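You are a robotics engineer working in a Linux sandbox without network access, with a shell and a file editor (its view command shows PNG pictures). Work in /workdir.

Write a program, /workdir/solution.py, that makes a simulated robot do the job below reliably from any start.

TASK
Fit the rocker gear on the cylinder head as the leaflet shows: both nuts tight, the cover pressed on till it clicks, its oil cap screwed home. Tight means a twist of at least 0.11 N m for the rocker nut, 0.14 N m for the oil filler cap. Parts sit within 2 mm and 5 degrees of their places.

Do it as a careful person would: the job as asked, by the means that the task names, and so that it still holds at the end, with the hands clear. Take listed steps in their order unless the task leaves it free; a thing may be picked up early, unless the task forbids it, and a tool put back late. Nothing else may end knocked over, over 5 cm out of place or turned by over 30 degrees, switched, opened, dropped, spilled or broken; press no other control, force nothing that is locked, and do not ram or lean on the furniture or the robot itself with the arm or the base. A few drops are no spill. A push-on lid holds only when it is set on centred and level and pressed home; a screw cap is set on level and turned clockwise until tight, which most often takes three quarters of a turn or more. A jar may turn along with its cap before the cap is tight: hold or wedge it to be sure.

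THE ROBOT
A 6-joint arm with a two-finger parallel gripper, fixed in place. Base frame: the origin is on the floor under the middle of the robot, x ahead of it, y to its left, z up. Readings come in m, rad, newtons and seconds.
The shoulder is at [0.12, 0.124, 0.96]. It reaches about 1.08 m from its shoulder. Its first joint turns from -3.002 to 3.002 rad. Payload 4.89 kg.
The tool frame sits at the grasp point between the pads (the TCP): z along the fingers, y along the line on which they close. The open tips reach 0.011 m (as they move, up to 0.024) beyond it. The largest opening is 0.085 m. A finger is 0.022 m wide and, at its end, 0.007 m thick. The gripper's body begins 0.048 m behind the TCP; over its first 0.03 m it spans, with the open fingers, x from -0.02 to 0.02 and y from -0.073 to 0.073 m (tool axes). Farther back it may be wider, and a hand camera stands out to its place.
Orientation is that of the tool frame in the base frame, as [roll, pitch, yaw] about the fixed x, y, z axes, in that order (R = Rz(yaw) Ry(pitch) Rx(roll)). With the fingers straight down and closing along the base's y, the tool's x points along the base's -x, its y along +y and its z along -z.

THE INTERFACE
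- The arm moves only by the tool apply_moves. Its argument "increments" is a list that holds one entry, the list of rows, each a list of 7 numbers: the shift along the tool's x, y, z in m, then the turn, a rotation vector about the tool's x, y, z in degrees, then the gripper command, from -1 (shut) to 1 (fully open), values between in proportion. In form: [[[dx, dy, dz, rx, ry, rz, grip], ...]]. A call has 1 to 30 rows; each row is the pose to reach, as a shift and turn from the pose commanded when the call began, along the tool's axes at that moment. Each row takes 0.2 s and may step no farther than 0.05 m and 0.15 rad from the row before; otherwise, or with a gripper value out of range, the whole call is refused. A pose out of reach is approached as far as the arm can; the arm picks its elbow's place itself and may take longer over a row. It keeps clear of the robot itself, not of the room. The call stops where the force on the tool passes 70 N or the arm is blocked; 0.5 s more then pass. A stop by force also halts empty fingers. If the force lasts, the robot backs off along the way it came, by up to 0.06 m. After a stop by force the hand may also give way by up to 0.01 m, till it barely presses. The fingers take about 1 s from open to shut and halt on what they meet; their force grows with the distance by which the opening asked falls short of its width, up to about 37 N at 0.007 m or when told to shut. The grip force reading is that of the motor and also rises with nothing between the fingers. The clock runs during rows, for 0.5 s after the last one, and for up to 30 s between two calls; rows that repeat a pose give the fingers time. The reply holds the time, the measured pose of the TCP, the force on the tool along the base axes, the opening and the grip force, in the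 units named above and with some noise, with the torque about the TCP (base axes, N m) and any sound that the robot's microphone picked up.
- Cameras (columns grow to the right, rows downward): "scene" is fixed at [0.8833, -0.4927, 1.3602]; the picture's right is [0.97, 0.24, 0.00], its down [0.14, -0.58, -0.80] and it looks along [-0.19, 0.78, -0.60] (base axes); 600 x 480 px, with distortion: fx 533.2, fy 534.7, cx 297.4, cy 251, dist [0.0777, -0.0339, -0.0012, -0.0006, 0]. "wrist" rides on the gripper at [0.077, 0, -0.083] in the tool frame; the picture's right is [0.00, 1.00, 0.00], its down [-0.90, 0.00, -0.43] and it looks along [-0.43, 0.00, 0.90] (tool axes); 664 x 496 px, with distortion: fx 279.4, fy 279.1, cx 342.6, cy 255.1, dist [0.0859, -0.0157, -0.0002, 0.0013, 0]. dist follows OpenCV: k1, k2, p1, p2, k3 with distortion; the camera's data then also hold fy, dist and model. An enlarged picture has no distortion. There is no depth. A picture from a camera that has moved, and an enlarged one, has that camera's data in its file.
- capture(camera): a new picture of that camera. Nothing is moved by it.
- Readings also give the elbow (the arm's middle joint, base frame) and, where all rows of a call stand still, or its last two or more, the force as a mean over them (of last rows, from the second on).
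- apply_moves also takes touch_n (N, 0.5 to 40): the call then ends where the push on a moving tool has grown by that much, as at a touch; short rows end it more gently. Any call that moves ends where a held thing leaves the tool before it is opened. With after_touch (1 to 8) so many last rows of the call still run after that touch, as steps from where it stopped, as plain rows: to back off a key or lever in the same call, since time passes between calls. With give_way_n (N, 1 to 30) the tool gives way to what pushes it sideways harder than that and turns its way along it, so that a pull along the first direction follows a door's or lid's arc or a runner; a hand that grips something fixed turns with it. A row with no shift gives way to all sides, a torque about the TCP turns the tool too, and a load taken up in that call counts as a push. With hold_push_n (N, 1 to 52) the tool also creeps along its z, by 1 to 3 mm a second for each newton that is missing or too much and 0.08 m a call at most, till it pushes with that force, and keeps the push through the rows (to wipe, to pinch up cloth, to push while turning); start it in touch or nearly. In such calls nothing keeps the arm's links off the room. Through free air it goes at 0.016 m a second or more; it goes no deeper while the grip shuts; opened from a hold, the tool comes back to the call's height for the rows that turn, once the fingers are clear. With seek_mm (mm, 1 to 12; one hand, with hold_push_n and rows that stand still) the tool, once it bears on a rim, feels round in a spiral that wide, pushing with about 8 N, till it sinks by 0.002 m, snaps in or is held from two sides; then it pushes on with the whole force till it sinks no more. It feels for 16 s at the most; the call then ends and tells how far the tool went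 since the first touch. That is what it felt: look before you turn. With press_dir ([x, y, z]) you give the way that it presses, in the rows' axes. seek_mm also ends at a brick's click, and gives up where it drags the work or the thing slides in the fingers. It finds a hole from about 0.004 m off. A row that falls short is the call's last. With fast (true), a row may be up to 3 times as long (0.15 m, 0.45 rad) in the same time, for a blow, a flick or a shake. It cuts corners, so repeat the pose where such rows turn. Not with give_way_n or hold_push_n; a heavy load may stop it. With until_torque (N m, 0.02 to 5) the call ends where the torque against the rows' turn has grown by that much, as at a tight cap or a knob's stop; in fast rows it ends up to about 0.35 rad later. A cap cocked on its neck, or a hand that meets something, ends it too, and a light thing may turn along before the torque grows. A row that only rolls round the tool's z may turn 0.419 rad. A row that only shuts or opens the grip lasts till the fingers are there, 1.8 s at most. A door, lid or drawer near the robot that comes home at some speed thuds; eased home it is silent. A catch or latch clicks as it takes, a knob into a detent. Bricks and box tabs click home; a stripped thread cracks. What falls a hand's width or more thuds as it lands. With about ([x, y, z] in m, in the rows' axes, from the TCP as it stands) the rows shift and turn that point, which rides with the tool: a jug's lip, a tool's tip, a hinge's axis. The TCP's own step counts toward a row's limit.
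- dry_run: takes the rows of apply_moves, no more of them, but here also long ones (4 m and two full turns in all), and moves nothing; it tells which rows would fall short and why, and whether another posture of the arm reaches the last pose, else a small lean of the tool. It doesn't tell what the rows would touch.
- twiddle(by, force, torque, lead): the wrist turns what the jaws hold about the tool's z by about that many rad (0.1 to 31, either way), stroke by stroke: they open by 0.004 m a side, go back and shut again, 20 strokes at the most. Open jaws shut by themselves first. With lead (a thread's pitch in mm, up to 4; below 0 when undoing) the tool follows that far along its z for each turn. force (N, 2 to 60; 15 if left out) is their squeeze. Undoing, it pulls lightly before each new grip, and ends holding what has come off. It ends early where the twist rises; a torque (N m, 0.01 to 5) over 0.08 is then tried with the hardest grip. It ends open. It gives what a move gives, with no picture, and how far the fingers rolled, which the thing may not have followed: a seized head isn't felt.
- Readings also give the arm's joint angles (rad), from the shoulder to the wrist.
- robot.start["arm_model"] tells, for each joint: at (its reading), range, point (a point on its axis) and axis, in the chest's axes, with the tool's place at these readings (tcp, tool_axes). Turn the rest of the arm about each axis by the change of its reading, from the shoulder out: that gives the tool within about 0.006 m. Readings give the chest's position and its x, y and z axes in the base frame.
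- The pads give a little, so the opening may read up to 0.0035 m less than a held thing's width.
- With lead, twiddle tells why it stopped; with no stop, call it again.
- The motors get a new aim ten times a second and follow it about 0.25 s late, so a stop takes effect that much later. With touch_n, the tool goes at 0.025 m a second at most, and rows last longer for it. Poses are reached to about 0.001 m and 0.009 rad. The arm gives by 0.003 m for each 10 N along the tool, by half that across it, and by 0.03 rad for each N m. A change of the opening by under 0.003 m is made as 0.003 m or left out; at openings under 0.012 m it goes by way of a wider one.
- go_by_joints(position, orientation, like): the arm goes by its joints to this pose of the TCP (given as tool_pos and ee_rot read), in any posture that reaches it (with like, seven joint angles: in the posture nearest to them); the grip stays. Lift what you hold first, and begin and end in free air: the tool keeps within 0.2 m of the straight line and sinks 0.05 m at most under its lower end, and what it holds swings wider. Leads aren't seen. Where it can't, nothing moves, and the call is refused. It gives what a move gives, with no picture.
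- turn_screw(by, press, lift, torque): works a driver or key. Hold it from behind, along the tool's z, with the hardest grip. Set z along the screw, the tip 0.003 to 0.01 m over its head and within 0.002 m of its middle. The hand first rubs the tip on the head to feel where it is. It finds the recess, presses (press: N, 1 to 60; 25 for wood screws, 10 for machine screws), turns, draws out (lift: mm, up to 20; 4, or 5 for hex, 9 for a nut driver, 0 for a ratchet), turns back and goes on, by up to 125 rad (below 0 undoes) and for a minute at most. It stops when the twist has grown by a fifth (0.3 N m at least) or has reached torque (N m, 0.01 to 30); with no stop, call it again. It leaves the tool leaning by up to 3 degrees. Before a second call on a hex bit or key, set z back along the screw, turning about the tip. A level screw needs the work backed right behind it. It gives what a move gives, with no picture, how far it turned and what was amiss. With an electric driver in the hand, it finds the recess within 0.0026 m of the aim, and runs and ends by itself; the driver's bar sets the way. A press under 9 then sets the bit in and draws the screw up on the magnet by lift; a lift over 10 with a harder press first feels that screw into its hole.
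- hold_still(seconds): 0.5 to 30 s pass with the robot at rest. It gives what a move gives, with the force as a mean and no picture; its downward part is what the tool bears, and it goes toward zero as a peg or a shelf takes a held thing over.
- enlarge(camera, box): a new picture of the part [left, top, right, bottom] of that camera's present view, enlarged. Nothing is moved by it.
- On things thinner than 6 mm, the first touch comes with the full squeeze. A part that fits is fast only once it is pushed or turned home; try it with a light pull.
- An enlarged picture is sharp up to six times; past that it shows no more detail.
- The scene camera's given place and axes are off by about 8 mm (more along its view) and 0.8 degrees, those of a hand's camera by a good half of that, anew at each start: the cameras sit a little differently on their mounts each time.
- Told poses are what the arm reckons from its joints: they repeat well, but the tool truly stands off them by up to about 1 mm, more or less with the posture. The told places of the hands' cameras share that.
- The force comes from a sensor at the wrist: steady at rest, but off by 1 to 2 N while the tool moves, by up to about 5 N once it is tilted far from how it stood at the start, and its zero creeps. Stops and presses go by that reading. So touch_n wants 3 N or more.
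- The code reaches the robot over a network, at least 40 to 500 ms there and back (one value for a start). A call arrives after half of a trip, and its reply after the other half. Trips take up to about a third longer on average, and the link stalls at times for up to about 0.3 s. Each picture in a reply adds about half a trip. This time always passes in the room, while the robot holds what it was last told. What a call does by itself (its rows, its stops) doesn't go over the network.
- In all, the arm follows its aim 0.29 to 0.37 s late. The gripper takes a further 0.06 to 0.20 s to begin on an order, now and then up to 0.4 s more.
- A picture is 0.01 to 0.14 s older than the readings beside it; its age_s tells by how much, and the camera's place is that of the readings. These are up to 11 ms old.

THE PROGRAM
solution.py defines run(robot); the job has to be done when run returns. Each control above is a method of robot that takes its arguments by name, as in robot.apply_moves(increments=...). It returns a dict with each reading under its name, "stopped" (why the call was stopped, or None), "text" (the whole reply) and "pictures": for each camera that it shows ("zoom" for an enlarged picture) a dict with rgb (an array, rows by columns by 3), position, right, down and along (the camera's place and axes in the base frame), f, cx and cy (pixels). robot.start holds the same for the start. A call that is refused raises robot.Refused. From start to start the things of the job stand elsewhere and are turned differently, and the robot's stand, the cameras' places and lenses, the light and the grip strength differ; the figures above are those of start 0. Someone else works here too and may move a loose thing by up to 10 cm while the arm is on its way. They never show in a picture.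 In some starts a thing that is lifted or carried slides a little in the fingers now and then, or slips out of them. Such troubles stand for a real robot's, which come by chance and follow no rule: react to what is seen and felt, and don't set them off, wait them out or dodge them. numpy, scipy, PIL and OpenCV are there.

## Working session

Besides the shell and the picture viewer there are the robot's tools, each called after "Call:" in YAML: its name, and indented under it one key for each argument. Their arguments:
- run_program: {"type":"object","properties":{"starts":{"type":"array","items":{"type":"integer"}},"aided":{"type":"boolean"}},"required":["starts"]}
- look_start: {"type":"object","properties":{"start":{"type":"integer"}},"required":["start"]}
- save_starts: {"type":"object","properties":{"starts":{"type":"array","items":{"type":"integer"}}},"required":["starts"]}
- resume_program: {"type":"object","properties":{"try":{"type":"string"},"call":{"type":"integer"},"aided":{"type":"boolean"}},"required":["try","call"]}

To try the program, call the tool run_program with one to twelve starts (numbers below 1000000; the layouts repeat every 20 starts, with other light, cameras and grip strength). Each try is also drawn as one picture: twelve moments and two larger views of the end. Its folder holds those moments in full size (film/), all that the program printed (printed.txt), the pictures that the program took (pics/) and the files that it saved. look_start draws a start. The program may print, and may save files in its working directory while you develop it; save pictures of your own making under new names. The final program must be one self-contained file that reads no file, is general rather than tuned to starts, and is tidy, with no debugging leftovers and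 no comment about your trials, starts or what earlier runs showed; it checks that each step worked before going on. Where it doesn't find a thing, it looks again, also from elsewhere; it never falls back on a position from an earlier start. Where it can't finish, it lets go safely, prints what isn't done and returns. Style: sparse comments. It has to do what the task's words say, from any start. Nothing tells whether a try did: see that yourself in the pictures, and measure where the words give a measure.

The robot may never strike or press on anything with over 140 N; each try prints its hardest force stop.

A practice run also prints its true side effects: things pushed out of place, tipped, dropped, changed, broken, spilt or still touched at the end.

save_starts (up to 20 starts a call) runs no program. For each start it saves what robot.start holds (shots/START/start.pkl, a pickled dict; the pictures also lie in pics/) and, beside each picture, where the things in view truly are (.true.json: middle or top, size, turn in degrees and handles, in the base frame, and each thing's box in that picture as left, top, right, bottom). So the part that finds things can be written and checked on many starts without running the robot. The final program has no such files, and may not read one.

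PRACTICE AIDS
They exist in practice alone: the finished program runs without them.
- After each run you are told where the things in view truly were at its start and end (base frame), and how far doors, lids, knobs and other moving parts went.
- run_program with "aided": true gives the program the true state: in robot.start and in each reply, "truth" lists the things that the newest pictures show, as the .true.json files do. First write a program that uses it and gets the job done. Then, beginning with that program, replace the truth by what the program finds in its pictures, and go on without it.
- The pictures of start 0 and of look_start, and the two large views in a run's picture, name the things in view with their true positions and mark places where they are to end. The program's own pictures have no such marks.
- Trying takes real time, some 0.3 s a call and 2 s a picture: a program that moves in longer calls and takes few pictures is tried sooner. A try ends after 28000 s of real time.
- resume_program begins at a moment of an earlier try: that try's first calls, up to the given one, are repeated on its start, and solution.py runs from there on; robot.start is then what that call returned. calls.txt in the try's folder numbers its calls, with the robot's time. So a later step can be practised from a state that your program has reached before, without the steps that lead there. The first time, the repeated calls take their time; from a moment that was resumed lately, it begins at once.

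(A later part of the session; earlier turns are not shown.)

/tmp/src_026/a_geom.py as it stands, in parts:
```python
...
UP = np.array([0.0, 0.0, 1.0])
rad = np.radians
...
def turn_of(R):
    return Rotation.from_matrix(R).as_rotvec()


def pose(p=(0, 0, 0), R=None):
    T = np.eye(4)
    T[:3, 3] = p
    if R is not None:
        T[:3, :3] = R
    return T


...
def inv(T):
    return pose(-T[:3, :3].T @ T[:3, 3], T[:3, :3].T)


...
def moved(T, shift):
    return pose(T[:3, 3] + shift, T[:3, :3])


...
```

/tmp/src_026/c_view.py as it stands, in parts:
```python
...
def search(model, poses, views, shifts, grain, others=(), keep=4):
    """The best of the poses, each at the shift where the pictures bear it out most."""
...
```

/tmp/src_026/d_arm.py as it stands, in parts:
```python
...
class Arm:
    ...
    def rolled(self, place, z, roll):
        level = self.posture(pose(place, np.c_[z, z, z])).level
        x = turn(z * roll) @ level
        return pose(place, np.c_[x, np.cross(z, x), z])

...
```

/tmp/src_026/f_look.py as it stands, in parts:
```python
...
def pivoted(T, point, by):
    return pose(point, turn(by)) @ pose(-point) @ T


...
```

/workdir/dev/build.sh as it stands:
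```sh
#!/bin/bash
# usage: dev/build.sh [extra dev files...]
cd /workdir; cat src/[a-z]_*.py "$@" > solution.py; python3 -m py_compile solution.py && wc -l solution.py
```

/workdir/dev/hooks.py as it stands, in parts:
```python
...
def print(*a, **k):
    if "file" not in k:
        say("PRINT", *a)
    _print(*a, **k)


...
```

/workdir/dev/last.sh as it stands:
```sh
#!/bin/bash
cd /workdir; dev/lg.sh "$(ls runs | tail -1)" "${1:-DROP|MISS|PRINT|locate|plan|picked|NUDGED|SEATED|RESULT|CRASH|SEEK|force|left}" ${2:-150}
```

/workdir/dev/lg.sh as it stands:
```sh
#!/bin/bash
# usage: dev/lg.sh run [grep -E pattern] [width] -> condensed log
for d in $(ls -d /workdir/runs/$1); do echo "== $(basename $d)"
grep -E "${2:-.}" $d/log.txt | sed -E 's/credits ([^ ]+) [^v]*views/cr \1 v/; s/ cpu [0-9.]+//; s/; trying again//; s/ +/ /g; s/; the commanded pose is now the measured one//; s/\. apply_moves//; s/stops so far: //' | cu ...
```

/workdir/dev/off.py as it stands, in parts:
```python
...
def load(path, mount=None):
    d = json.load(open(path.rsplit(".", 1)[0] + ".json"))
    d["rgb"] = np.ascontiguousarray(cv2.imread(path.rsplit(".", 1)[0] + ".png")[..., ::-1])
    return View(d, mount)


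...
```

```bash
cd /workdir && dev/last.sh '' 1200 | head -12
```

```text
== 027_start95
[147 344s] locate rocker arm True q 0.78/0.73 cr 0.75@18 v 2 at [ 153.1 -176.2 4.3] yaw -97.1 tilt 18.0 true-est [ 0.7 -0.1 -0.1] yaw -99.0 tilt 18
[147 344s] plan (0.00 0.00 32.06 | 127.3 -127.3 -0.0) w 20.0 spare 8 lean 18/0 roll -1.82/-0.69 stretch 0.600
[149 351s] OOR time: 353.1 | tool_pos: [0.0254, -0.638, 0.8528] | ee_rot: [-3.005, 0.202, 3.122] | force: [-0.1, -0.4, 0.3] | moment: [0.05, 0.02, 0.03] | opening: 0.036 | grip_force: 0.0 | joint angles: [-1.929, 0.483, 0.0, 1.796, 2.342, 1.337, -1.887] | elbow: [-0.0019, -0.187, 1.336] | out of reach, approached as far as the arm can: row 6 (row 6: the arm would meet the robot's body; short by 0.005 m and 0.105 rad) | joints allow a turn about the tool's z of: [4.887, -1.047] | chest position: [-0.0, 0.0, 0.9601] | chest axes: [[1.0, 0.0, 0.0], [0.0, 1.0, 0.0], [0.0, 0.0, 1.0]] rows 9 [ -0.02 0.01 0.05 11.44 -13.91 22.2 -0.15]
[149 353s] PRINT the arm was stopped: out of reach
[150 353s] OOR time: 354.0 | tool_pos: [0.0248, -0.637, 0.8539] | ee_rot: [-3.005, 0.202, 3.122] | force: [0.3, 0.2, 0.4] | moment: [-0.03, 0.08, 0.0] | opening: 0.036 | grip_force: 0.0 | joint angles: [-1.929, 0.48, 0.0, 1.798, 2.34, 1.335, -1.888] | elbow: [-0.0019, -0.1859, 1.337] | out of reach, approached as far as the arm can: row 1 (row 1: the arm would meet the robot's body; short by 0.008 m and 0.0 rad) | joints allow a turn about the tool's z of: [4.887, -1.047] | chest position: [-0.0, 0.0, 0.9601] | chest axes: [[1.0, 0.0, 0.0], [0.0, 1.0, 0.0], [0.0, 0.0, 1.0]] rows 6 [-0.01 0. -0.04 -0. -0. -0. -0.15]
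[150 354s] PRINT the arm was stopped: out of reach
[151 354s] OOR time: 355.0 | tool_pos: [0.0248, -0.637, 0.8539] | ee_rot: [-3.005, 0.202, 3.122] | force: [0.3, 0.2, 0.3] | moment: [-0.04, 0.07, 0.0] | opening: 0.036 | grip_force: 0.0 | joint angles: [-1.929, 0.48, 0.0, 1.798, 2.34, 1.335, -1.888] | elbow: [-0.0019, -0.1859, 1.337] | out of reach, approached as far as the arm can: row 1 (row 1: the arm would meet the robot's body; short by 0.009 m and 0.0 rad) | joints allow a turn about the tool's z of: [4.887, -1.047] | chest position: [-0.0, 0.0, 0.9601] | chest axes: [[1.0, 0.0, 0.0], [0.0, 1.0, 0.0], [0.0, 0.0, 1.0]] rows 6 [-0.01 0. -0.04 -0. 0. -0. -0.15]
[151 355s] PRINT the arm was stopped: out of reach
[152 355s] OOR time: 355.9 | tool_pos: [0.0248, -0.637, 0.8539] | ee_rot: [-3.005, 0.202, 3.122] | force: [0.5, 0.0, 0.5] | moment: [0.0, 0.1, 0.0] | opening: 0.036 | grip_force: 0.0 | joint angles: [-1.929, 0.48, 0.0, 1.798, 2.34, 1.335, -1.888] | elbow: [-0.0019, -0.1859, 1.337] | out of reach, approached as far as the arm can: row 1 (row 1: the arm would meet the robot's body; short by 0.009 m and 0.0 rad) | joints allow a turn about the tool's z of: [4.887, -1.047] | chest position: [-0.0, 0.0, 0.9601] | chest axes: [[1.0, 0.0, 0.0], [0.0, 1.0, 0.0], [0.0, 0.0, 1.0]] rows 6 [-0.01 0. -0.04 -0. 0. -0. -0.15]
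[152 356s] PRINT the arm was stopped: out of reach
[153 356s] OOR time: 356.9 | tool_pos: [0.0248, -0.637, 0.8539] | ee_rot: [-3.005, 0.202, 3.122] | force: [0.3, 0.2, 0.3] | moment: [-0.03, 0.07, 0.0] | opening: 0.036 | grip_force: 0.1 | joint angles: [-1.929, 0.48, 0.0, 1.798, 2.34, 1.335, -1.888] | elbow: [-0.0019, -0.1859, 1.337] | out of reach, approached as far as the arm can: row 1 (row 1: the arm would meet the robot's body; short by 0.009 m and 0.0 rad) | joints allow a turn about the tool's z of: [4.887, -1.047] | chest position: [-0.0, 0.0, 0.9601] | chest axes: [[1.0, 0.0, 0.0], [0.0, 1.0, 0.0], [0.0, 0.0, 1.0]] rows 6 [-0.01 0. -0.04 -0. 0. -0. -0.15]
```

```bash
cd /workdir && ls runs/027_start95/film runs/027_start95/pics | head -40
```

```text
runs/027_start95/film:
00_0s.png
01_22s.png
02_42s.png
03_89s.png
04_106s.png
05_129s.png
06_161s.png
07_193s.png
08_226s.png
09_266s.png
10_318s.png
11_364s.png

runs/027_start95/pics:
169_zoom.json
169_zoom.png
172_zoom.json
172_zoom.png
174_zoom.json
174_zoom.png
177_zoom.json
177_zoom.png
179_zoom.json
179_zoom.png
```

View /workdir/runs/027_start95/film.png

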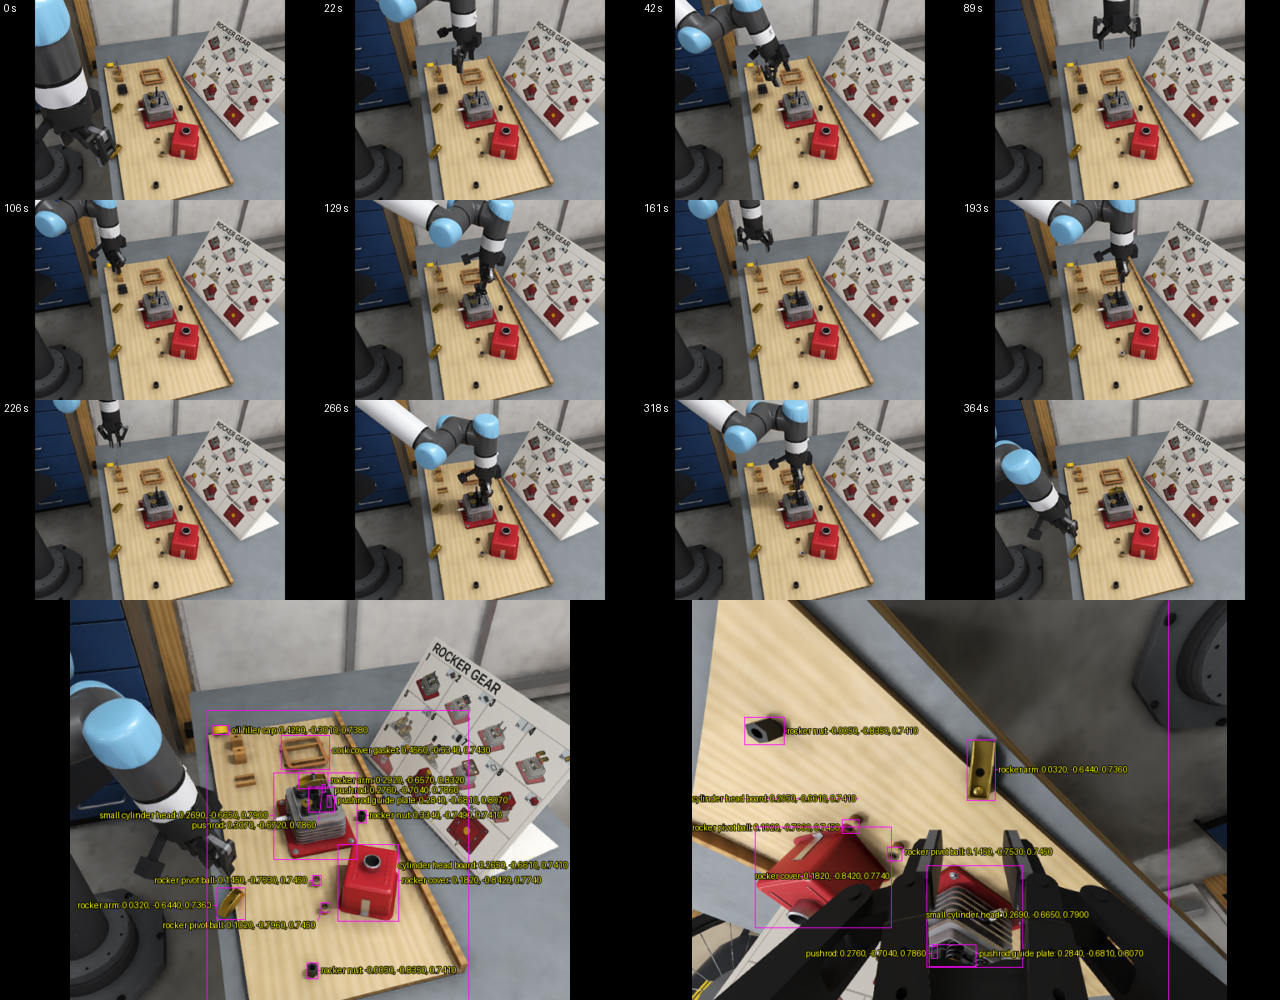

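```bash
cd /workdir && ls runs/026_start95/pics | head -3; python3 - <<'E'
import pickle,glob,json
import numpy as np
np.set_printoptions(precision=3,suppress=True)
for k in range(20):
    d=pickle.load(open('shots/%d/start.pkl'%k,'rb'))
    p=d['pictures']['scene']
    t=json.load(open(glob.glob('shots/%d/pics/*scene*.true.json'%k)[0]))
    t=t['things'] if isinstance(t,dict) else t
    b=[x for x in t if 'plate' in x['name']]
    print(k,np.array(p['position']),np.array(p['along']),np.array(d['tool_pos']), b and (b[0]['centre'],b[0]['yaw']))
E
cat runs/026_start95/pics/000_scene.json
```

```text
000_scene.json
000_scene.png
000_wrist.json
0 [ 0.883 -0.493  1.36 ] [-0.193  0.779 -0.597] [ 0.553 -0.089  1.098] ([0.506, 0.343, 0.751], -45.0)
1 [ 0.344 -0.905  1.542] [ 0.277  0.532 -0.8  ] [ 0.276 -0.394  1.   ] ([0.5, -0.165, 0.751], -90.0)
2 [ 0.743 -0.436  1.531] [-0.12   0.616 -0.779] [0.536 0.163 1.053] ([0.506, 0.272, 0.751], -45.0)
3 [ 0.799 -0.61   1.49 ] [-0.182  0.678 -0.712] [0.508 0.243 1.015] ([0.47, 0.166, 0.751], -45.0)
4 [ 1.041 -0.528  1.454] [-0.358  0.651 -0.669] [0.394 0.342 0.996] ([0.506, 0.202, 0.751], -45.0)
5 [ 0.704 -0.38   1.605] [ 0.032  0.577 -0.816] [0.426 0.261 1.091] ([0.576, 0.272, 0.751], -45.0)
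6 [ 0.795 -0.641  1.353] [-0.154  0.811 -0.565] [ 0.43  -0.106  1.035] ([0.506, 0.202, 0.751], -45.0)
7 [ 0.804 -0.053  1.913] [-0.307 -0.433 -0.848] [ 0.17  -0.515  1.09 ] ([0.585, -0.55, 0.751], -180.0)
8 [1.311 0.073 1.609] [-0.699  0.369 -0.612] [0.401 0.183 1.052] ([0.265, 0.55, 0.751], 0.0)
9 [ 0.895 -0.473  1.623] [-0.172  0.562 -0.809] [0.556 0.248 1.09 ] ([0.576, 0.202, 0.751], -45.0)
10 [ 1.01  -0.244  1.606] [-0.289  0.531 -0.797] [0.331 0.466 1.061] ([0.576, 0.343, 0.751], -45.0)
11 [ 0.994 -0.749  1.552] [-0.208  0.802 -0.56 ] [0.424 0.289 1.038] ([0.576, 0.343, 0.751], -45.0)
12 [ 0.874 -0.47   1.618] [-0.167  0.604 -0.78 ] [0.348 0.319 1.006] ([0.576, 0.131, 0.751], -45.0)
13 [ 0.267 -0.723  1.647] [ 0.412  0.385 -0.826] [ 0.306 -0.44   1.054] ([0.6, -0.165, 0.751], -90.0)
14 [-0.183  0.056  1.398] [ 0.647  0.463 -0.606] [0.57  0.146 1.068] ([0.215, 0.6, 0.751], 0.0)
15 [-0.454 -0.767  1.365] [ 0.772  0.167 -0.614] [ 0.105 -0.61   1.046] ([0.308, -0.47, 0.751], -135.0)
16 [0.574 0.175 1.447] [-0.128 -0.713 -0.689] [ 0.362 -0.467  0.998] ([0.661, -0.329, 0.751], -135.0)
17 [ 0.564 -0.884  1.505] [ 0.112  0.62  -0.776] [0.596 0.128 1.061] ([0.6, -0.065, 0.751], -90.0)
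18 [ 0.725 -0.39   1.577] [-0.138  0.554 -0.821] [0.391 0.314 1.048] ([0.47, 0.237, 0.751], -45.0)
19 [ 0.661 -0.577  1.353] [-0.074  0.825 -0.56 ] [ 0.634 -0.096  1.054] ([0.47, 0.237, 0.751], -45.0)
{"position": [-0.3142, -1.0379, 1.4556], "right": [0.5, -0.866, 0.0], "down": [-0.6102, -0.3523, -0.7096], "along": [0.6145, 0.3548, -0.7046], "f": 577.2, "cx": 297.4, "cy": 251.0, "fy": 578.9, "dist": [0.0777, -0.0339, -0.0012, -0.0006, 0], "model": "radial", "age_s": 0.027}
```

```bash
cd /workdir && cat runs/016_start63/printed.txt | cut -c1-330 | head -44; cat > /tmp/probe.py <<'E'


def run(robot):
    s = robot.start
    T = pose(s["tool_pos"], Rotation.from_euler("xyz", s["ee_rot"]).as_matrix())
    def ask(tag, G):
        S = inv(T) @ G
        r = robot.dry_run(increments=[[[float(v) for v in (*S[:3, 3], *np.degrees(turn_of(S[:3, :3])), -0.15)]]])
        print(tag, r["text"][:170].replace("\n", " "))
    for k, ax in enumerate(np.eye(3)):
        for d in (-0.1, -0.02, 0.02, 0.1):
            ask("xyz"[k] + " %.2f" % d, moved(T, ax * d))
    for k, ax in enumerate(np.eye(3)):
        for d in (-0.5, -0.1, 0.1, 0.5):
            ask("r" + "xyz"[k] + " %.2f" % d, pivoted(T, T[:3, 3], ax * d))
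E
dev/build.sh /tmp/probe.py
```

```text
[0 0s] PRINT time: 268.6
tool_pos: [0.3979, 0.0663, 0.8346]
ee_rot: [3.006, 0.325, 2.87]
force: [0.3, -0.5, 0.9]
moment: [0.1, 0.06, 0.04]
opening: 0.0852
grip_force: 0.1
joint angles: [-0.326, -0.101, 0.0, 2.787, 3.004, 1.417, -0.051]
elbow: [0.0219, 0.0201, 1.3829]
out of reach, approached as far as the arm can: row 14 (row 14: the arm would meet the robot's body; short by 0.008 m and 0.0 rad)
joints allow a turn about the tool's z of: [2.967, -2.967]
chest position: [-0.0001, -0.0001, 0.9601]
chest axes: [[1.0, 0.0, 0.0], [0.0, 1.0, 0.0], [0.0, 0.0, 1.0]]
time: 268.6
tool_pos: [0.3979, 0.0663, 0.8346]
ee_rot: [3.006, 0.325, 2.87]
force: [0.3, -0.5, 0.9]
moment: [0.1, 0.06, 0.04]
opening: 0.0852
grip_force: 0.1
joint angles: [-0.326, -0.101, 0.0, 2.787, 3.004, 1.417, -0.051]
elbow: [0.0219, 0.0201, 1.3829]
out of reach, approached as far as the arm can: row 14 (row 14: the arm would meet the robot's body; short by 0.008 m and 0.0 rad)
joints allow a turn about the tool's z of: [2.967, -2.967]
chest position: [-0.0001, -0.0001, 0.9601]
chest axes: [[1.0, 0.0, 0.0], [0.0, 1.0, 0.0], [0.0, 0.0, 1.0]]
(397.90 66.30 834.60 | 19.9 159.1 7.2) [ 0.34  0.05 -0.94] (np.float64(0.18048655426245863), np.float64(0.09940070194955375), np.float64(-0.05059599202932505))
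[1. 0. 0.] {'stopped': None, 'text': 'every row is in reach', 'every row is in reach': ''}
[0. 1. 0.] {'stopped': None, 'text': 'every row is in reach', 'every row is in reach': ''}
[0. 0. 1.] {'stopped': None, 'text': 'every row is in reach', 'every row is in reach': ''}
[-1. -0. -0.] {'stopped': None, 'text': "would fall short: row 1 (row 1: the arm would meet the robot's body; short by 0.04 m and 0.0 rad; another posture of the arm reaches the last pose)", 'would fall short': "row 1 (row 1: the arm would meet the robot's body; short by 0.04 m and 0.0 rad; another posture of the arm reaches the
[-0. -1. -0.] {'stopped': None, 'text': "would fall short: row 1 (row 1: the arm would meet the robot's body; short by 0.036 m and 0.0 rad; no clear posture reaches the last pose from here; it does with the tool turned by [-0.244, 0.07, -0.087] rad about the base axes)", 'would fall short': "row 1 (row 1: the arm would meet the 
[-0. -0. -1.] {'stopped': None, 'text': "would fall short: row 1 (row 1: the arm would meet the robot's body; short by 0.039 m and 0.0 rad; no clear posture reaches the last pose from here; it does with the tool turned by [-0.244, 0.07, -0.087] rad about the base axes)", 'would fall short': "row 1 (row 1: the arm would meet the 
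1903 solution.py
```

Call:
resume_program:
  try: "026_start95"
  call: 149
  aided: true

```text
start 95: the program ran to its end; ended at 355 s after 24 calls; force stops 0; side effects: none; picture: runs/028_start95/film.png
truly, at the start (base frame, m): small cylinder head middle [0.269, -0.665, 0.79], turned -135.0 degrees; pushrod guide plate middle [0.307, -0.47, 0.751], turned -135.0 degrees; pushrod middle [0.403, -0.375, 0.772], turned -135.0 degrees; rocker arm middle [0.208, -0.521, 0.74], turned 94.0 degrees; rocker pivot ball middle [0.145, -0.753, 0.745], turned -135.0 degrees; pushrod middle [0.364, -0.414, 0.772], turned -135.0 degrees; rocker arm middle [0.032, -0.644, 0.736], turned -99.0 degrees; rocker pivot ball middle [0.102, -0.796, 0.745], turned -135.0 degrees; cork cover gasket middle [0.456, -0.534, 0.743], turned -135.0 degrees; rocker nut middle [-0.005, -0.835, 0.741], turned -81.0 degrees; rocker nut middle [0.334, -0.749, 0.741], turned 160.0 degrees; rocker cover middle [0.182, -0.841, 0.774], turned -162.0 degrees; oil filler cap middle [0.429, -0.301, 0.738], turned -66.0 degrees
truly, at the end (base frame, m): small cylinder head middle [0.269, -0.665, 0.79], turned -135.0 degrees; pushrod guide plate middle [0.284, -0.681, 0.807], turned -135.0 degrees; pushrod middle [0.276, -0.704, 0.786], turned -119.0 degrees; rocker arm middle [0.292, -0.657, 0.832], turned -135.0 degrees; rocker pivot ball middle [0.145, -0.753, 0.745], turned -135.0 degrees; pushrod middle [0.307, -0.672, 0.786], turned -109.0 degrees; rocker arm middle [0.032, -0.644, 0.736], turned -99.0 degrees; rocker pivot ball middle [0.102, -0.796, 0.745], turned -135.0 degrees; cork cover gasket middle [0.456, -0.534, 0.743], turned -135.0 degrees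; rocker nut middle [-0.005, -0.835, 0.741], turned -81.0 degrees; rocker nut middle [0.334, -0.749, 0.741], turned 160.0 degrees; rocker cover middle [0.182, -0.842, 0.774], turned -162.0 degrees; oil filler cap middle [0.429, -0.301, 0.738], turned -67.0 degrees; cylinder head board middle [0.265, -0.661, 0.741], turned -135.0 degrees
x -0.10 would fall short: row 1 (row 1: the arm would meet the robot's body; short by 0.1 m and 0.0 rad; no clear posture reaches the last pose from here; it does with the tool t
x -0.02 would fall short: row 1 (row 1: the arm would meet the robot's body; short by 0.02 m and 0.0 rad; no clear posture reaches the last pose from here; it does with the tool 
x 0.02 every row is in reach
x 0.10 every row is in reach
y -0.10 every row is in reach
y -0.02 every row is in reach
y 0.02 would fall short: row 1 (row 1: the arm would meet the robot's body; short by 0.02 m and 0.0 rad; no clear posture reaches the last pose from here; it does with the tool 
y 0.10 would fall short: row 1 (row 1: the arm would meet the robot's body; short by 0.1 m and 0.0 rad; no clear posture reaches the last pose from here; it does with the tool t
z -0.10 every row is in reach
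z -0.02 every row is in reach
z 0.02 would fall short: row 1 (row 1: the arm would meet the robot's body; short by 0.02 m and 0.0 rad; no clear posture reaches the last pose from here; it does with the tool 
z 0.10 would fall short: row 1 (row 1: the arm would meet the robot's body; short by 0.1 m and 0.0 rad; no clear posture reaches the last pose from here; it does with the tool t
rx -0.50 would fall short: row 1 (row 1: the arm would meet the robot's body; short by 0.0 m and 0.489 rad; no clear posture reaches the last pose from here; it does with the tool
rx -0.10 would fall short: row 1 (row 1: the arm would meet the robot's body; short by 0.0 m and 0.105 rad; no clear posture reaches the last pose from here; it does with the tool
rx 0.10 every row is in reach
rx 0.50 every row is in reach
ry -0.50 would fall short: row 1 (row 1: the arm would meet the robot's body; short by 0.0 m and 0.489 rad; no clear posture reaches the last pose from here; it does with the tool
ry -0.10 would fall short: row 1 (row 1: the arm would meet the robot's body; short by 0.0 m and 0.105 rad; no clear posture reaches the last pose from here; it does with the tool
ry 0.10 every row is in reach
ry 0.50 every row is in reach
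rz -0.50 every row is in reach
rz -0.10 every row is in reach
rz 0.10 every row is in reach
rz 0.50 every row is in reach
```

```bash
cd /workdir && cat > /tmp/probe.py <<'E'


def run(robot):
    import re
    arm = Arm(robot)
    T = arm.tool
    p = robot.start["pictures"]["scene"]
    print("scene", np.round(p["position"], 2), "base", arm.base.round(3))
    d = T[:3, 3] - arm.base
    h0 = np.arctan2(d[1], d[0])
    for sign in (-1, 1):
        for z in (0.76, 0.86, 0.96, 1.1):
            out = []
            for r in (0.45, 0.55, 0.65, 0.75, 0.85):
                hs = h0 + sign * rad(8) * np.arange(29)
                hs = hs[np.abs(hs) < 2.8]
                way = [arm.rolled(np.array([arm.base[0] + r * np.cos(h), arm.base[1] + r * np.sin(h), z]), -UP, 0) for h in hs]
                rows = [[float(v) for v in (*S[:3, 3], *np.degrees(turn_of(S[:3, :3])), 1)] for S in (inv(T) @ G for G in way)]
                try:
                    t = robot.dry_run(increments=[rows])["text"]
                except robot.Refused as e:
                    out.append("ref " + str(e)[:60]); continue
                m = re.search(r"\(row (\d+): ([^;]*); short by ([\d.]+)", t)
                out.append("ok" if not m else "%.0f%s" % (np.degrees(hs[int(m[1]) - 1] - sign * float(m[3]) / r), "" if "body" in m[2] else "*"))
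            print(sign, z, out)
E
dev/build.sh /tmp/probe.py
```

```text
1913 solution.py
```

Call:
run_program:
  starts: [95,15,14]
  aided: true

```text
start 95: the program ran to its end; ended at 4 s after 40 calls; force stops 0; side effects: none; picture: runs/029_start95/film.png
truly, at the start (base frame, m): small cylinder head middle [0.269, -0.665, 0.79], turned -135.0 degrees; pushrod guide plate middle [0.307, -0.47, 0.751], turned -135.0 degrees; pushrod middle [0.403, -0.375, 0.772], turned -135.0 degrees; rocker arm middle [0.208, -0.521, 0.74], turned 94.0 degrees; rocker pivot ball middle [0.145, -0.753, 0.745], turned -135.0 degrees; pushrod middle [0.364, -0.414, 0.772], turned -135.0 degrees; rocker arm middle [0.032, -0.644, 0.736], turned -99.0 degrees; rocker pivot ball middle [0.102, -0.796, 0.745], turned -135.0 degrees; cork cover gasket middle [0.456, -0.534, 0.743], turned -135.0 degrees; rocker nut middle [-0.005, -0.835, 0.741], turned -81.0 degrees; rocker nut middle [0.334, -0.749, 0.741], turned 160.0 degrees; rocker cover middle [0.182, -0.841, 0.774], turned -162.0 degrees; oil filler cap middle [0.429, -0.301, 0.738], turned -66.0 degrees
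truly, at the end (base frame, m): small cylinder head middle [0.269, -0.665, 0.79], turned -135.0 degrees; pushrod guide plate middle [0.307, -0.47, 0.751], turned -135.0 degrees; pushrod middle [0.403, -0.375, 0.772], turned -135.0 degrees; rocker arm middle [0.208, -0.521, 0.74], turned 94.0 degrees; rocker pivot ball middle [0.145, -0.753, 0.745], turned -135.0 degrees; pushrod middle [0.364, -0.414, 0.772], turned -135.0 degrees; rocker arm middle [0.032, -0.644, 0.736], turned -99.0 degrees; rocker pivot ball middle [0.102, -0.796, 0.745], turned -135.0 degrees; cork cover gasket middle [0.456, -0.534, 0.743], turned -135.0 degrees; rocker nut middle [-0.005, -0.835, 0.741], turned -81.0 degrees; rocker nut middle [0.334, -0.749, 0.741], turned 160.0 degrees; rocker cover middle [0.182, -0.841, 0.774], turned -162.0 degrees; oil filler cap middle [0.429, -0.301, 0.738], turned -66.0 degrees
scene [-0.31 -1.04  1.46] base [0.06 0.   0.96]
-1 0.76 ['-51', '-68', '-80', '-119', '-141']
-1 0.86 ['-58', '-75', '-87', '-107', '-141']
-1 0.96 ['-62', '-80', '-92', '-101', '-141']
-1 1.1 ['-64', '-82', '-94', '-103', '-104*']
1 0.76 ['-160', '-142', '-131', 'ref 1.5103837523014594 is not a number from -1.5 to 1.5', 'ref 1.5171336981420573 is not a number from -1.5 to 1.5']
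1 0.86 ['-153', '-136', '-124', 'ref 1.5103430176615653 is not a number from -1.5 to 1.5', 'ref 1.5170929635021633 is not a number from -1.5 to 1.5']
1 0.96 ['-148', '-130', '-119', 'ref 1.5103022830216712 is not a number from -1.5 to 1.5', 'ref 1.5170522288622692 is not a number from -1.5 to 1.5']
1 1.1 ['-147', '-129', '-117', 'ref 1.5102452545258194 is not a number from -1.5 to 1.5', 'ref 1.5169952003664173 is not a number from -1.5 to 1.5']

start 15: the program ran to its end; ended at 4 s after 40 calls; force stops 0; side effects: none; picture: runs/029_start15/film.png
truly, at the start (base frame, m): small cylinder head middle [0.269, -0.665, 0.79], turned -135.0 degrees; pushrod guide plate middle [0.308, -0.47, 0.751], turned -135.0 degrees; pushrod middle [0.403, -0.375, 0.772], turned -135.0 degrees; rocker arm middle [0.208, -0.521, 0.74], turned 94.0 degrees; rocker pivot ball middle [0.145, -0.753, 0.745], turned -135.0 degrees; pushrod middle [0.364, -0.414, 0.772], turned -135.0 degrees; rocker arm middle [0.032, -0.644, 0.736], turned -99.0 degrees; rocker pivot ball middle [0.103, -0.795, 0.745], turned -135.0 degrees; cork cover gasket middle [0.456, -0.534, 0.743], turned -135.0 degrees; rocker nut middle [-0.005, -0.835, 0.741], turned -81.0 degrees; rocker nut middle [0.334, -0.749, 0.741], turned 160.0 degrees; rocker cover middle [0.182, -0.841, 0.774], turned -162.0 degrees; oil filler cap middle [0.429, -0.301, 0.738], turned -66.0 degrees; cylinder head board middle [0.265, -0.661, 0.741], turned -135.0 degrees
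truly, at the end (base frame, m): small cylinder head middle [0.269, -0.665, 0.79], turned -135.0 degrees; pushrod guide plate middle [0.308, -0.47, 0.751], turned -135.0 degrees; pushrod middle [0.403, -0.375, 0.772], turned -135.0 degrees; rocker arm middle [0.208, -0.521, 0.74], turned 94.0 degrees; rocker pivot ball middle [0.145, -0.753, 0.745], turned -135.0 degrees; pushrod middle [0.364, -0.414, 0.772], turned -135.0 degrees; rocker arm middle [0.032, -0.644, 0.736], turned -99.0 degrees; rocker pivot ball middle [0.103, -0.795, 0.745], turned -135.0 degrees; cork cover gasket middle [0.456, -0.534, 0.743], turned -135.0 degrees; rocker nut middle [-0.005, -0.835, 0.741], turned -81.0 degrees; rocker nut middle [0.334, -0.749, 0.741], turned 160.0 degrees; rocker cover middle [0.182, -0.841, 0.774], turned -162.0 degrees; oil filler cap middle [0.429, -0.301, 0.738], turned -66.0 degrees; cylinder head board middle [0.265, -0.661, 0.741], turned -135.0 degrees
scene [-0.45 -0.77  1.37] base [0.06 0.   0.96]
-1 0.76 ['-92', '-97', '-104', '-119', '-141']
-1 0.86 ['-97', '-95', '-100', '-107', '-141']
-1 0.96 ['-95', '-100', '-97', '-104', '-141']
-1 1.1 ['-94', '-100', '-97', '-103', '-85*']
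1 0.76 ['ok', 'ok', '136', '134', '132']
1 0.86 ['ok', 'ok', '137', '135', '133']
1 0.96 ['126', 'ok', '137', '135', '133']
1 1.1 ['111', '137', '137', '135', '-87*']

start 14: the program ran to its end; ended at 2 s after 40 calls; force stops 0; side effects: none; picture: runs/029_start14/film.png
truly, at the start (base frame, m): small cylinder head middle [0.361, 0.654, 0.79], turned 4.0 degrees; pushrod guide plate middle [0.215, 0.6, 0.751], turned 0.0 degrees; pushrod middle [0.08, 0.6, 0.772], turned 0.0 degrees; rocker arm middle [0.685, 0.572, 0.74], turned 100.0 degrees; rocker pivot ball middle [0.53, 0.685, 0.745], turned 0.0 degrees; pushrod middle [0.135, 0.6, 0.772], turned 0.0 degrees; rocker arm middle [0.367, 0.822, 0.74], turned 59.0 degrees; rocker pivot ball middle [0.59, 0.685, 0.745], turned 0.0 degrees; cork cover gasket middle [0.155, 0.75, 0.743], turned 0.0 degrees; rocker nut middle [0.486, 0.753, 0.741], turned -76.0 degrees; rocker nut middle [0.62, 0.692, 0.741], turned 106.0 degrees; rocker cover middle [0.767, 0.694, 0.771], turned 169.0 degrees; oil filler cap middle [0.072, 0.542, 0.74], turned 131.0 degrees
truly, at the end (base frame, m): small cylinder head middle [0.361, 0.654, 0.79], turned 4.0 degrees; pushrod guide plate middle [0.215, 0.6, 0.751], turned 0.0 degrees; pushrod middle [0.08, 0.6, 0.772], turned 0.0 degrees; rocker arm middle [0.685, 0.572, 0.74], turned 100.0 degrees; rocker pivot ball middle [0.53, 0.685, 0.745], turned 0.0 degrees; pushrod middle [0.135, 0.6, 0.772], turned 0.0 degrees; rocker arm middle [0.367, 0.822, 0.74], turned 59.0 degrees; rocker pivot ball middle [0.59, 0.685, 0.745], turned 0.0 degrees; cork cover gasket middle [0.155, 0.75, 0.743], turned 0.0 degrees; rocker nut middle [0.486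, 0.753, 0.741], turned -76.0 degrees; rocker nut middle [0.62, 0.692, 0.741], turned 106.0 degrees; rocker cover middle [0.767, 0.694, 0.771], turned 169.0 degrees; oil filler cap middle [0.072, 0.542, 0.74], turned 131.0 degrees
scene [-0.18  0.06  1.4 ] base [ 0.06 -0.    0.96]
-1 0.76 ['-92', '-97', '-104', '-119', '-141']
-1 0.86 ['-97', '-95', '-100', '-107', '-141']
-1 0.96 ['-95', '-100', '-98', '-104', '-141']
-1 1.1 ['-94', '-100', '-97', '-103', '17*']
1 0.76 ['143', '139', '136', '134', '132']
1 0.86 ['141', '140', '137', '135', '133']
1 0.96 ['126', '139', '137', '135', '133']
1 1.1 ['111', '137', '138', '135', '15*']
```

```bash
cd /workdir && cat > /tmp/probe.py <<'E'


def run(robot):
    import re
    arm = Arm(robot)
    T = arm.tool
    print("q0", np.degrees(arm.reply["joint angles"][0]).round(), "base", arm.base.round(3))
    for sign in (-1,):
        for z in (0.73, 0.8, 0.9, 1.0, 1.1):
            out = []
            for r in (0.4, 0.5, 0.6, 0.7, 0.75, 0.8):
                qs = np.r_[-40, -60, -80, -102 - np.arange(26)]
                hs = rad(qs) + np.arcsin(arm.side / r)
                way = [arm.rolled(np.array([arm.base[0] + r * np.cos(h), arm.base[1] + r * np.sin(h), z]), -UP, 0) for h in hs]
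                rows = [[float(v) for v in (*S[:3, 3], *np.degrees(turn_of(S[:3, :3])), 1)] for S in (inv(T) @ G for G in way)]
                try:
                    t = robot.dry_run(increments=[rows])["text"]
                except robot.Refused as e:
                    out.append("ref"); continue
                m = re.search(r"\(row (\d+): ([^;]*); short by ([\d.]+)", t)
                out.append("ok" if not m else "%d%s" % (qs[int(m[1]) - 1], "" if "body" in m[2] else "*"))
            print(z, *out)
E
dev/build.sh /tmp/probe.py
```

```text
1910 solution.py
```

Call:
run_program:
  starts: [95,35,47,56]
  aided: true

```text
start 95: the program ran to its end; ended at 3 s after 30 calls; force stops 0; side effects: none; picture: runs/030_start95/film.png
truly, at the start (base frame, m): small cylinder head middle [0.269, -0.665, 0.79], turned -135.0 degrees; pushrod guide plate middle [0.307, -0.47, 0.751], turned -135.0 degrees; pushrod middle [0.403, -0.375, 0.772], turned -135.0 degrees; rocker arm middle [0.208, -0.521, 0.74], turned 94.0 degrees; rocker pivot ball middle [0.145, -0.753, 0.745], turned -135.0 degrees; pushrod middle [0.364, -0.414, 0.772], turned -135.0 degrees; rocker arm middle [0.032, -0.644, 0.736], turned -99.0 degrees; rocker pivot ball middle [0.102, -0.796, 0.745], turned -135.0 degrees; cork cover gasket middle [0.456, -0.534, 0.743], turned -135.0 degrees; rocker nut middle [-0.005, -0.835, 0.741], turned -81.0 degrees; rocker nut middle [0.334, -0.749, 0.741], turned 160.0 degrees; rocker cover middle [0.182, -0.841, 0.774], turned -162.0 degrees; oil filler cap middle [0.429, -0.301, 0.738], turned -66.0 degrees
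truly, at the end (base frame, m): small cylinder head middle [0.269, -0.665, 0.79], turned -135.0 degrees; pushrod guide plate middle [0.307, -0.47, 0.751], turned -135.0 degrees; pushrod middle [0.403, -0.375, 0.772], turned -135.0 degrees; rocker arm middle [0.208, -0.521, 0.74], turned 94.0 degrees; rocker pivot ball middle [0.145, -0.753, 0.745], turned -135.0 degrees; pushrod middle [0.364, -0.414, 0.772], turned -135.0 degrees; rocker arm middle [0.032, -0.644, 0.736], turned -99.0 degrees; rocker pivot ball middle [0.102, -0.796, 0.745], turned -135.0 degrees; cork cover gasket middle [0.456, -0.534, 0.743], turned -135.0 degrees; rocker nut middle [-0.005, -0.835, 0.741], turned -81.0 degrees; rocker nut middle [0.334, -0.749, 0.741], turned 160.0 degrees; rocker cover middle [0.182, -0.841, 0.774], turned -162.0 degrees; oil filler cap middle [0.429, -0.301, 0.738], turned -66.0 degrees
q0 -115.0 base [0.06 0.   0.96]
0.73 -40 -40 -116 -125 ok ok
0.8 -40 -40 -112 -117 -123 ok
0.9 -40 -40 -109 -114 -116 -124
1.0 -40 -40 -111 -112 -114 -120
1.1 -40 -40 -114 -111 -114 -122

start 35: the program ran to its end; ended at 9 s after 30 calls; force stops 0; side effects: none; picture: runs/030_start35/film.png
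truly, at the start (base frame, m): small cylinder head middle [0.269, -0.665, 0.79], turned -135.0 degrees; pushrod guide plate middle [0.308, -0.47, 0.751], turned -135.0 degrees; pushrod middle [0.403, -0.375, 0.772], turned -135.0 degrees; rocker arm middle [0.208, -0.521, 0.74], turned 94.0 degrees; rocker pivot ball middle [0.145, -0.753, 0.745], turned -135.0 degrees; pushrod middle [0.364, -0.414, 0.772], turned -135.0 degrees; rocker arm middle [0.032, -0.644, 0.736], turned -99.0 degrees; rocker pivot ball middle [0.103, -0.795, 0.745], turned -135.0 degrees; cork cover gasket middle [0.456, -0.534, 0.743], turned -135.0 degrees; rocker nut middle [-0.005, -0.835, 0.741], turned -81.0 degrees; rocker nut middle [0.334, -0.749, 0.741], turned 160.0 degrees; rocker cover middle [0.182, -0.841, 0.774], turned -162.0 degrees; oil filler cap middle [0.429, -0.301, 0.738], turned -66.0 degrees; cylinder head board middle [0.265, -0.661, 0.741], turned -135.0 degrees
truly, at the end (base frame, m): small cylinder head middle [0.269, -0.665, 0.79], turned -135.0 degrees; pushrod guide plate middle [0.308, -0.47, 0.751], turned -135.0 degrees; pushrod middle [0.403, -0.375, 0.772], turned -135.0 degrees; rocker arm middle [0.208, -0.521, 0.74], turned 94.0 degrees; rocker pivot ball middle [0.145, -0.753, 0.745], turned -135.0 degrees; pushrod middle [0.364, -0.414, 0.772], turned -135.0 degrees; rocker arm middle [0.032, -0.644, 0.736], turned -99.0 degrees; rocker pivot ball middle [0.103, -0.795, 0.745], turned -135.0 degrees; cork cover gasket middle [0.456, -0.534, 0.743], turned -135.0 degrees; rocker nut middle [-0.005, -0.835, 0.741], turned -81.0 degrees; rocker nut middle [0.334, -0.749, 0.741], turned 160.0 degrees; rocker cover middle [0.182, -0.841, 0.774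], turned -162.0 degrees; oil filler cap middle [0.429, -0.301, 0.738], turned -66.0 degrees; cylinder head board middle [0.265, -0.661, 0.741], turned -135.0 degrees
q0 -74.0 base [0.06 0.   0.96]
0.73 -110 -111 -116 -125 ok ok
0.8 -109 -110 -112 -117 -123 ok
0.9 -108 -115 -109 -113 -116 -124
1.0 -107 -115 -111 -112 -114 -120
1.1 -107 -115 -114 -111 -114 -122

start 47: the program ran to its end; ended at 10 s after 30 calls; force stops 0; side effects: none; picture: runs/030_start47/film.png
truly, at the start (base frame, m): small cylinder head middle [0.386, -0.701, 0.79], turned -84.0 degrees; pushrod guide plate middle [0.585, -0.55, 0.751], turned -180.0 degrees; pushrod middle [0.72, -0.55, 0.772], turned -180.0 degrees; rocker arm middle [0.475, -0.54, 0.74], turned -102.0 degrees; rocker pivot ball middle [0.27, -0.635, 0.745], turned -180.0 degrees; pushrod middle [0.665, -0.55, 0.772], turned -180.0 degrees; rocker arm middle [0.083, -0.478, 0.736], turned -137.0 degrees; rocker pivot ball middle [0.21, -0.635, 0.745], turned -180.0 degrees; cork cover gasket middle [0.645, -0.7, 0.743], turned -180.0 degrees; rocker nut middle [0.191, -0.461, 0.728], turned -3.0 degrees; rocker nut middle [0.349, -0.547, 0.741], turned 147.0 degrees; rocker cover middle [0.058, -0.691, 0.774], turned 48.0 degrees; oil filler cap middle [0.352, -0.487, 0.74], turned 80.0 degrees
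truly, at the end (base frame, m): small cylinder head middle [0.386, -0.701, 0.79], turned -84.0 degrees; pushrod guide plate middle [0.585, -0.55, 0.751], turned -180.0 degrees; pushrod middle [0.72, -0.55, 0.772], turned -180.0 degrees; rocker arm middle [0.475, -0.54, 0.74], turned -102.0 degrees; rocker pivot ball middle [0.27, -0.635, 0.745], turned -180.0 degrees; pushrod middle [0.665, -0.55, 0.772], turned -180.0 degrees; rocker arm middle [0.083, -0.478, 0.736], turned -137.0 degrees; rocker pivot ball middle [0.21, -0.635, 0.745], turned -180.0 degrees; cork cover gasket middle [0.645, -0.7, 0.743], turned -180.0 degrees; rocker nut middle [0.191, -0.461, 0.728], turned -3.0 degrees; rocker nut middle [0.349, -0.547, 0.741], turned 147.0 degrees; rocker cover middle [0.058, -0.691, 0.774], turned 48.0 degrees; oil filler cap middle [0.352, -0.487, 0.74], turned 80.0 degrees
q0 -105.0 base [0.06 0.   0.96]
0.73 -110 -111 -116 -125 ok ok
0.8 -109 -110 -112 -117 -123 ok
0.9 -108 -115 -109 -113 -116 -124
1.0 -107 -115 -111 -112 -114 -120
1.1 -107 -116 -114 -111 -114 -122

start 56: the program ran to its end; ended at 5 s after 30 calls; force stops 0; side effects: none; picture: runs/030_start56/film.png
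truly, at the start (base frame, m): small cylinder head middle [0.65, -0.547, 0.79], turned -8.0 degrees; pushrod guide plate middle [0.661, -0.329, 0.751], turned -135.0 degrees; pushrod middle [0.757, -0.233, 0.772], turned -135.0 degrees; rocker arm middle [0.395, -0.804, 0.739], turned -27.0 degrees; rocker pivot ball middle [0.499, -0.612, 0.745], turned -135.0 degrees; pushrod middle [0.718, -0.272, 0.772], turned -135.0 degrees; rocker arm middle [0.448, -0.505, 0.74], turned 5.0 degrees; rocker pivot ball middle [0.456, -0.654, 0.745], turned -135.0 degrees; cork cover gasket middle [0.81, -0.392, 0.743], turned -135.0 degrees; rocker nut middle [0.378, -0.749, 0.741], turned -25.0 degrees; rocker nut middle [0.327, -0.549, 0.729], turned 107.0 degrees; rocker cover middle [0.297, -0.703, 0.774], turned -56.0 degrees; oil filler cap middle [0.621, -0.262, 0.736], turned 174.0 degrees
truly, at the end (base frame, m): small cylinder head middle [0.65, -0.547, 0.79], turned -8.0 degrees; pushrod guide plate middle [0.661, -0.329, 0.751], turned -135.0 degrees; pushrod middle [0.757, -0.233, 0.772], turned -135.0 degrees; rocker arm middle [0.395, -0.804, 0.739], turned -27.0 degrees; rocker pivot ball middle [0.499, -0.612, 0.745], turned -135.0 degrees; pushrod middle [0.718, -0.272, 0.772], turned -135.0 degrees; rocker arm middle [0.448, -0.505, 0.74], turned 5.0 degrees; rocker pivot ball middle [0.456, -0.654, 0.745], turned -135.0 degrees; cork cover gasket middle [0.81, -0.392, 0.743], turned -135.0 degrees; rocker nut middle [0.378, -0.749, 0.741], turned -25.0 degrees; rocker nut middle [0.327, -0.549, 0.729], turned 107.0 degrees; rocker cover middle [0.297, -0.703, 0.774], turned -56.0 degrees; oil filler cap middle [0.621, -0.262, 0.736], turned 174.0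 degrees
q0 -101.0 base [ 0.06 -0.    0.96]
0.73 -110 -111 -116 -125 ok ok
0.8 -109 -110 -112 -117 -123 ok
0.9 -108 -115 -109 -113 -116 -124
1.0 -107 -115 -111 -112 -114 -120
1.1 -107 -115 -114 -111 -114 -122
```

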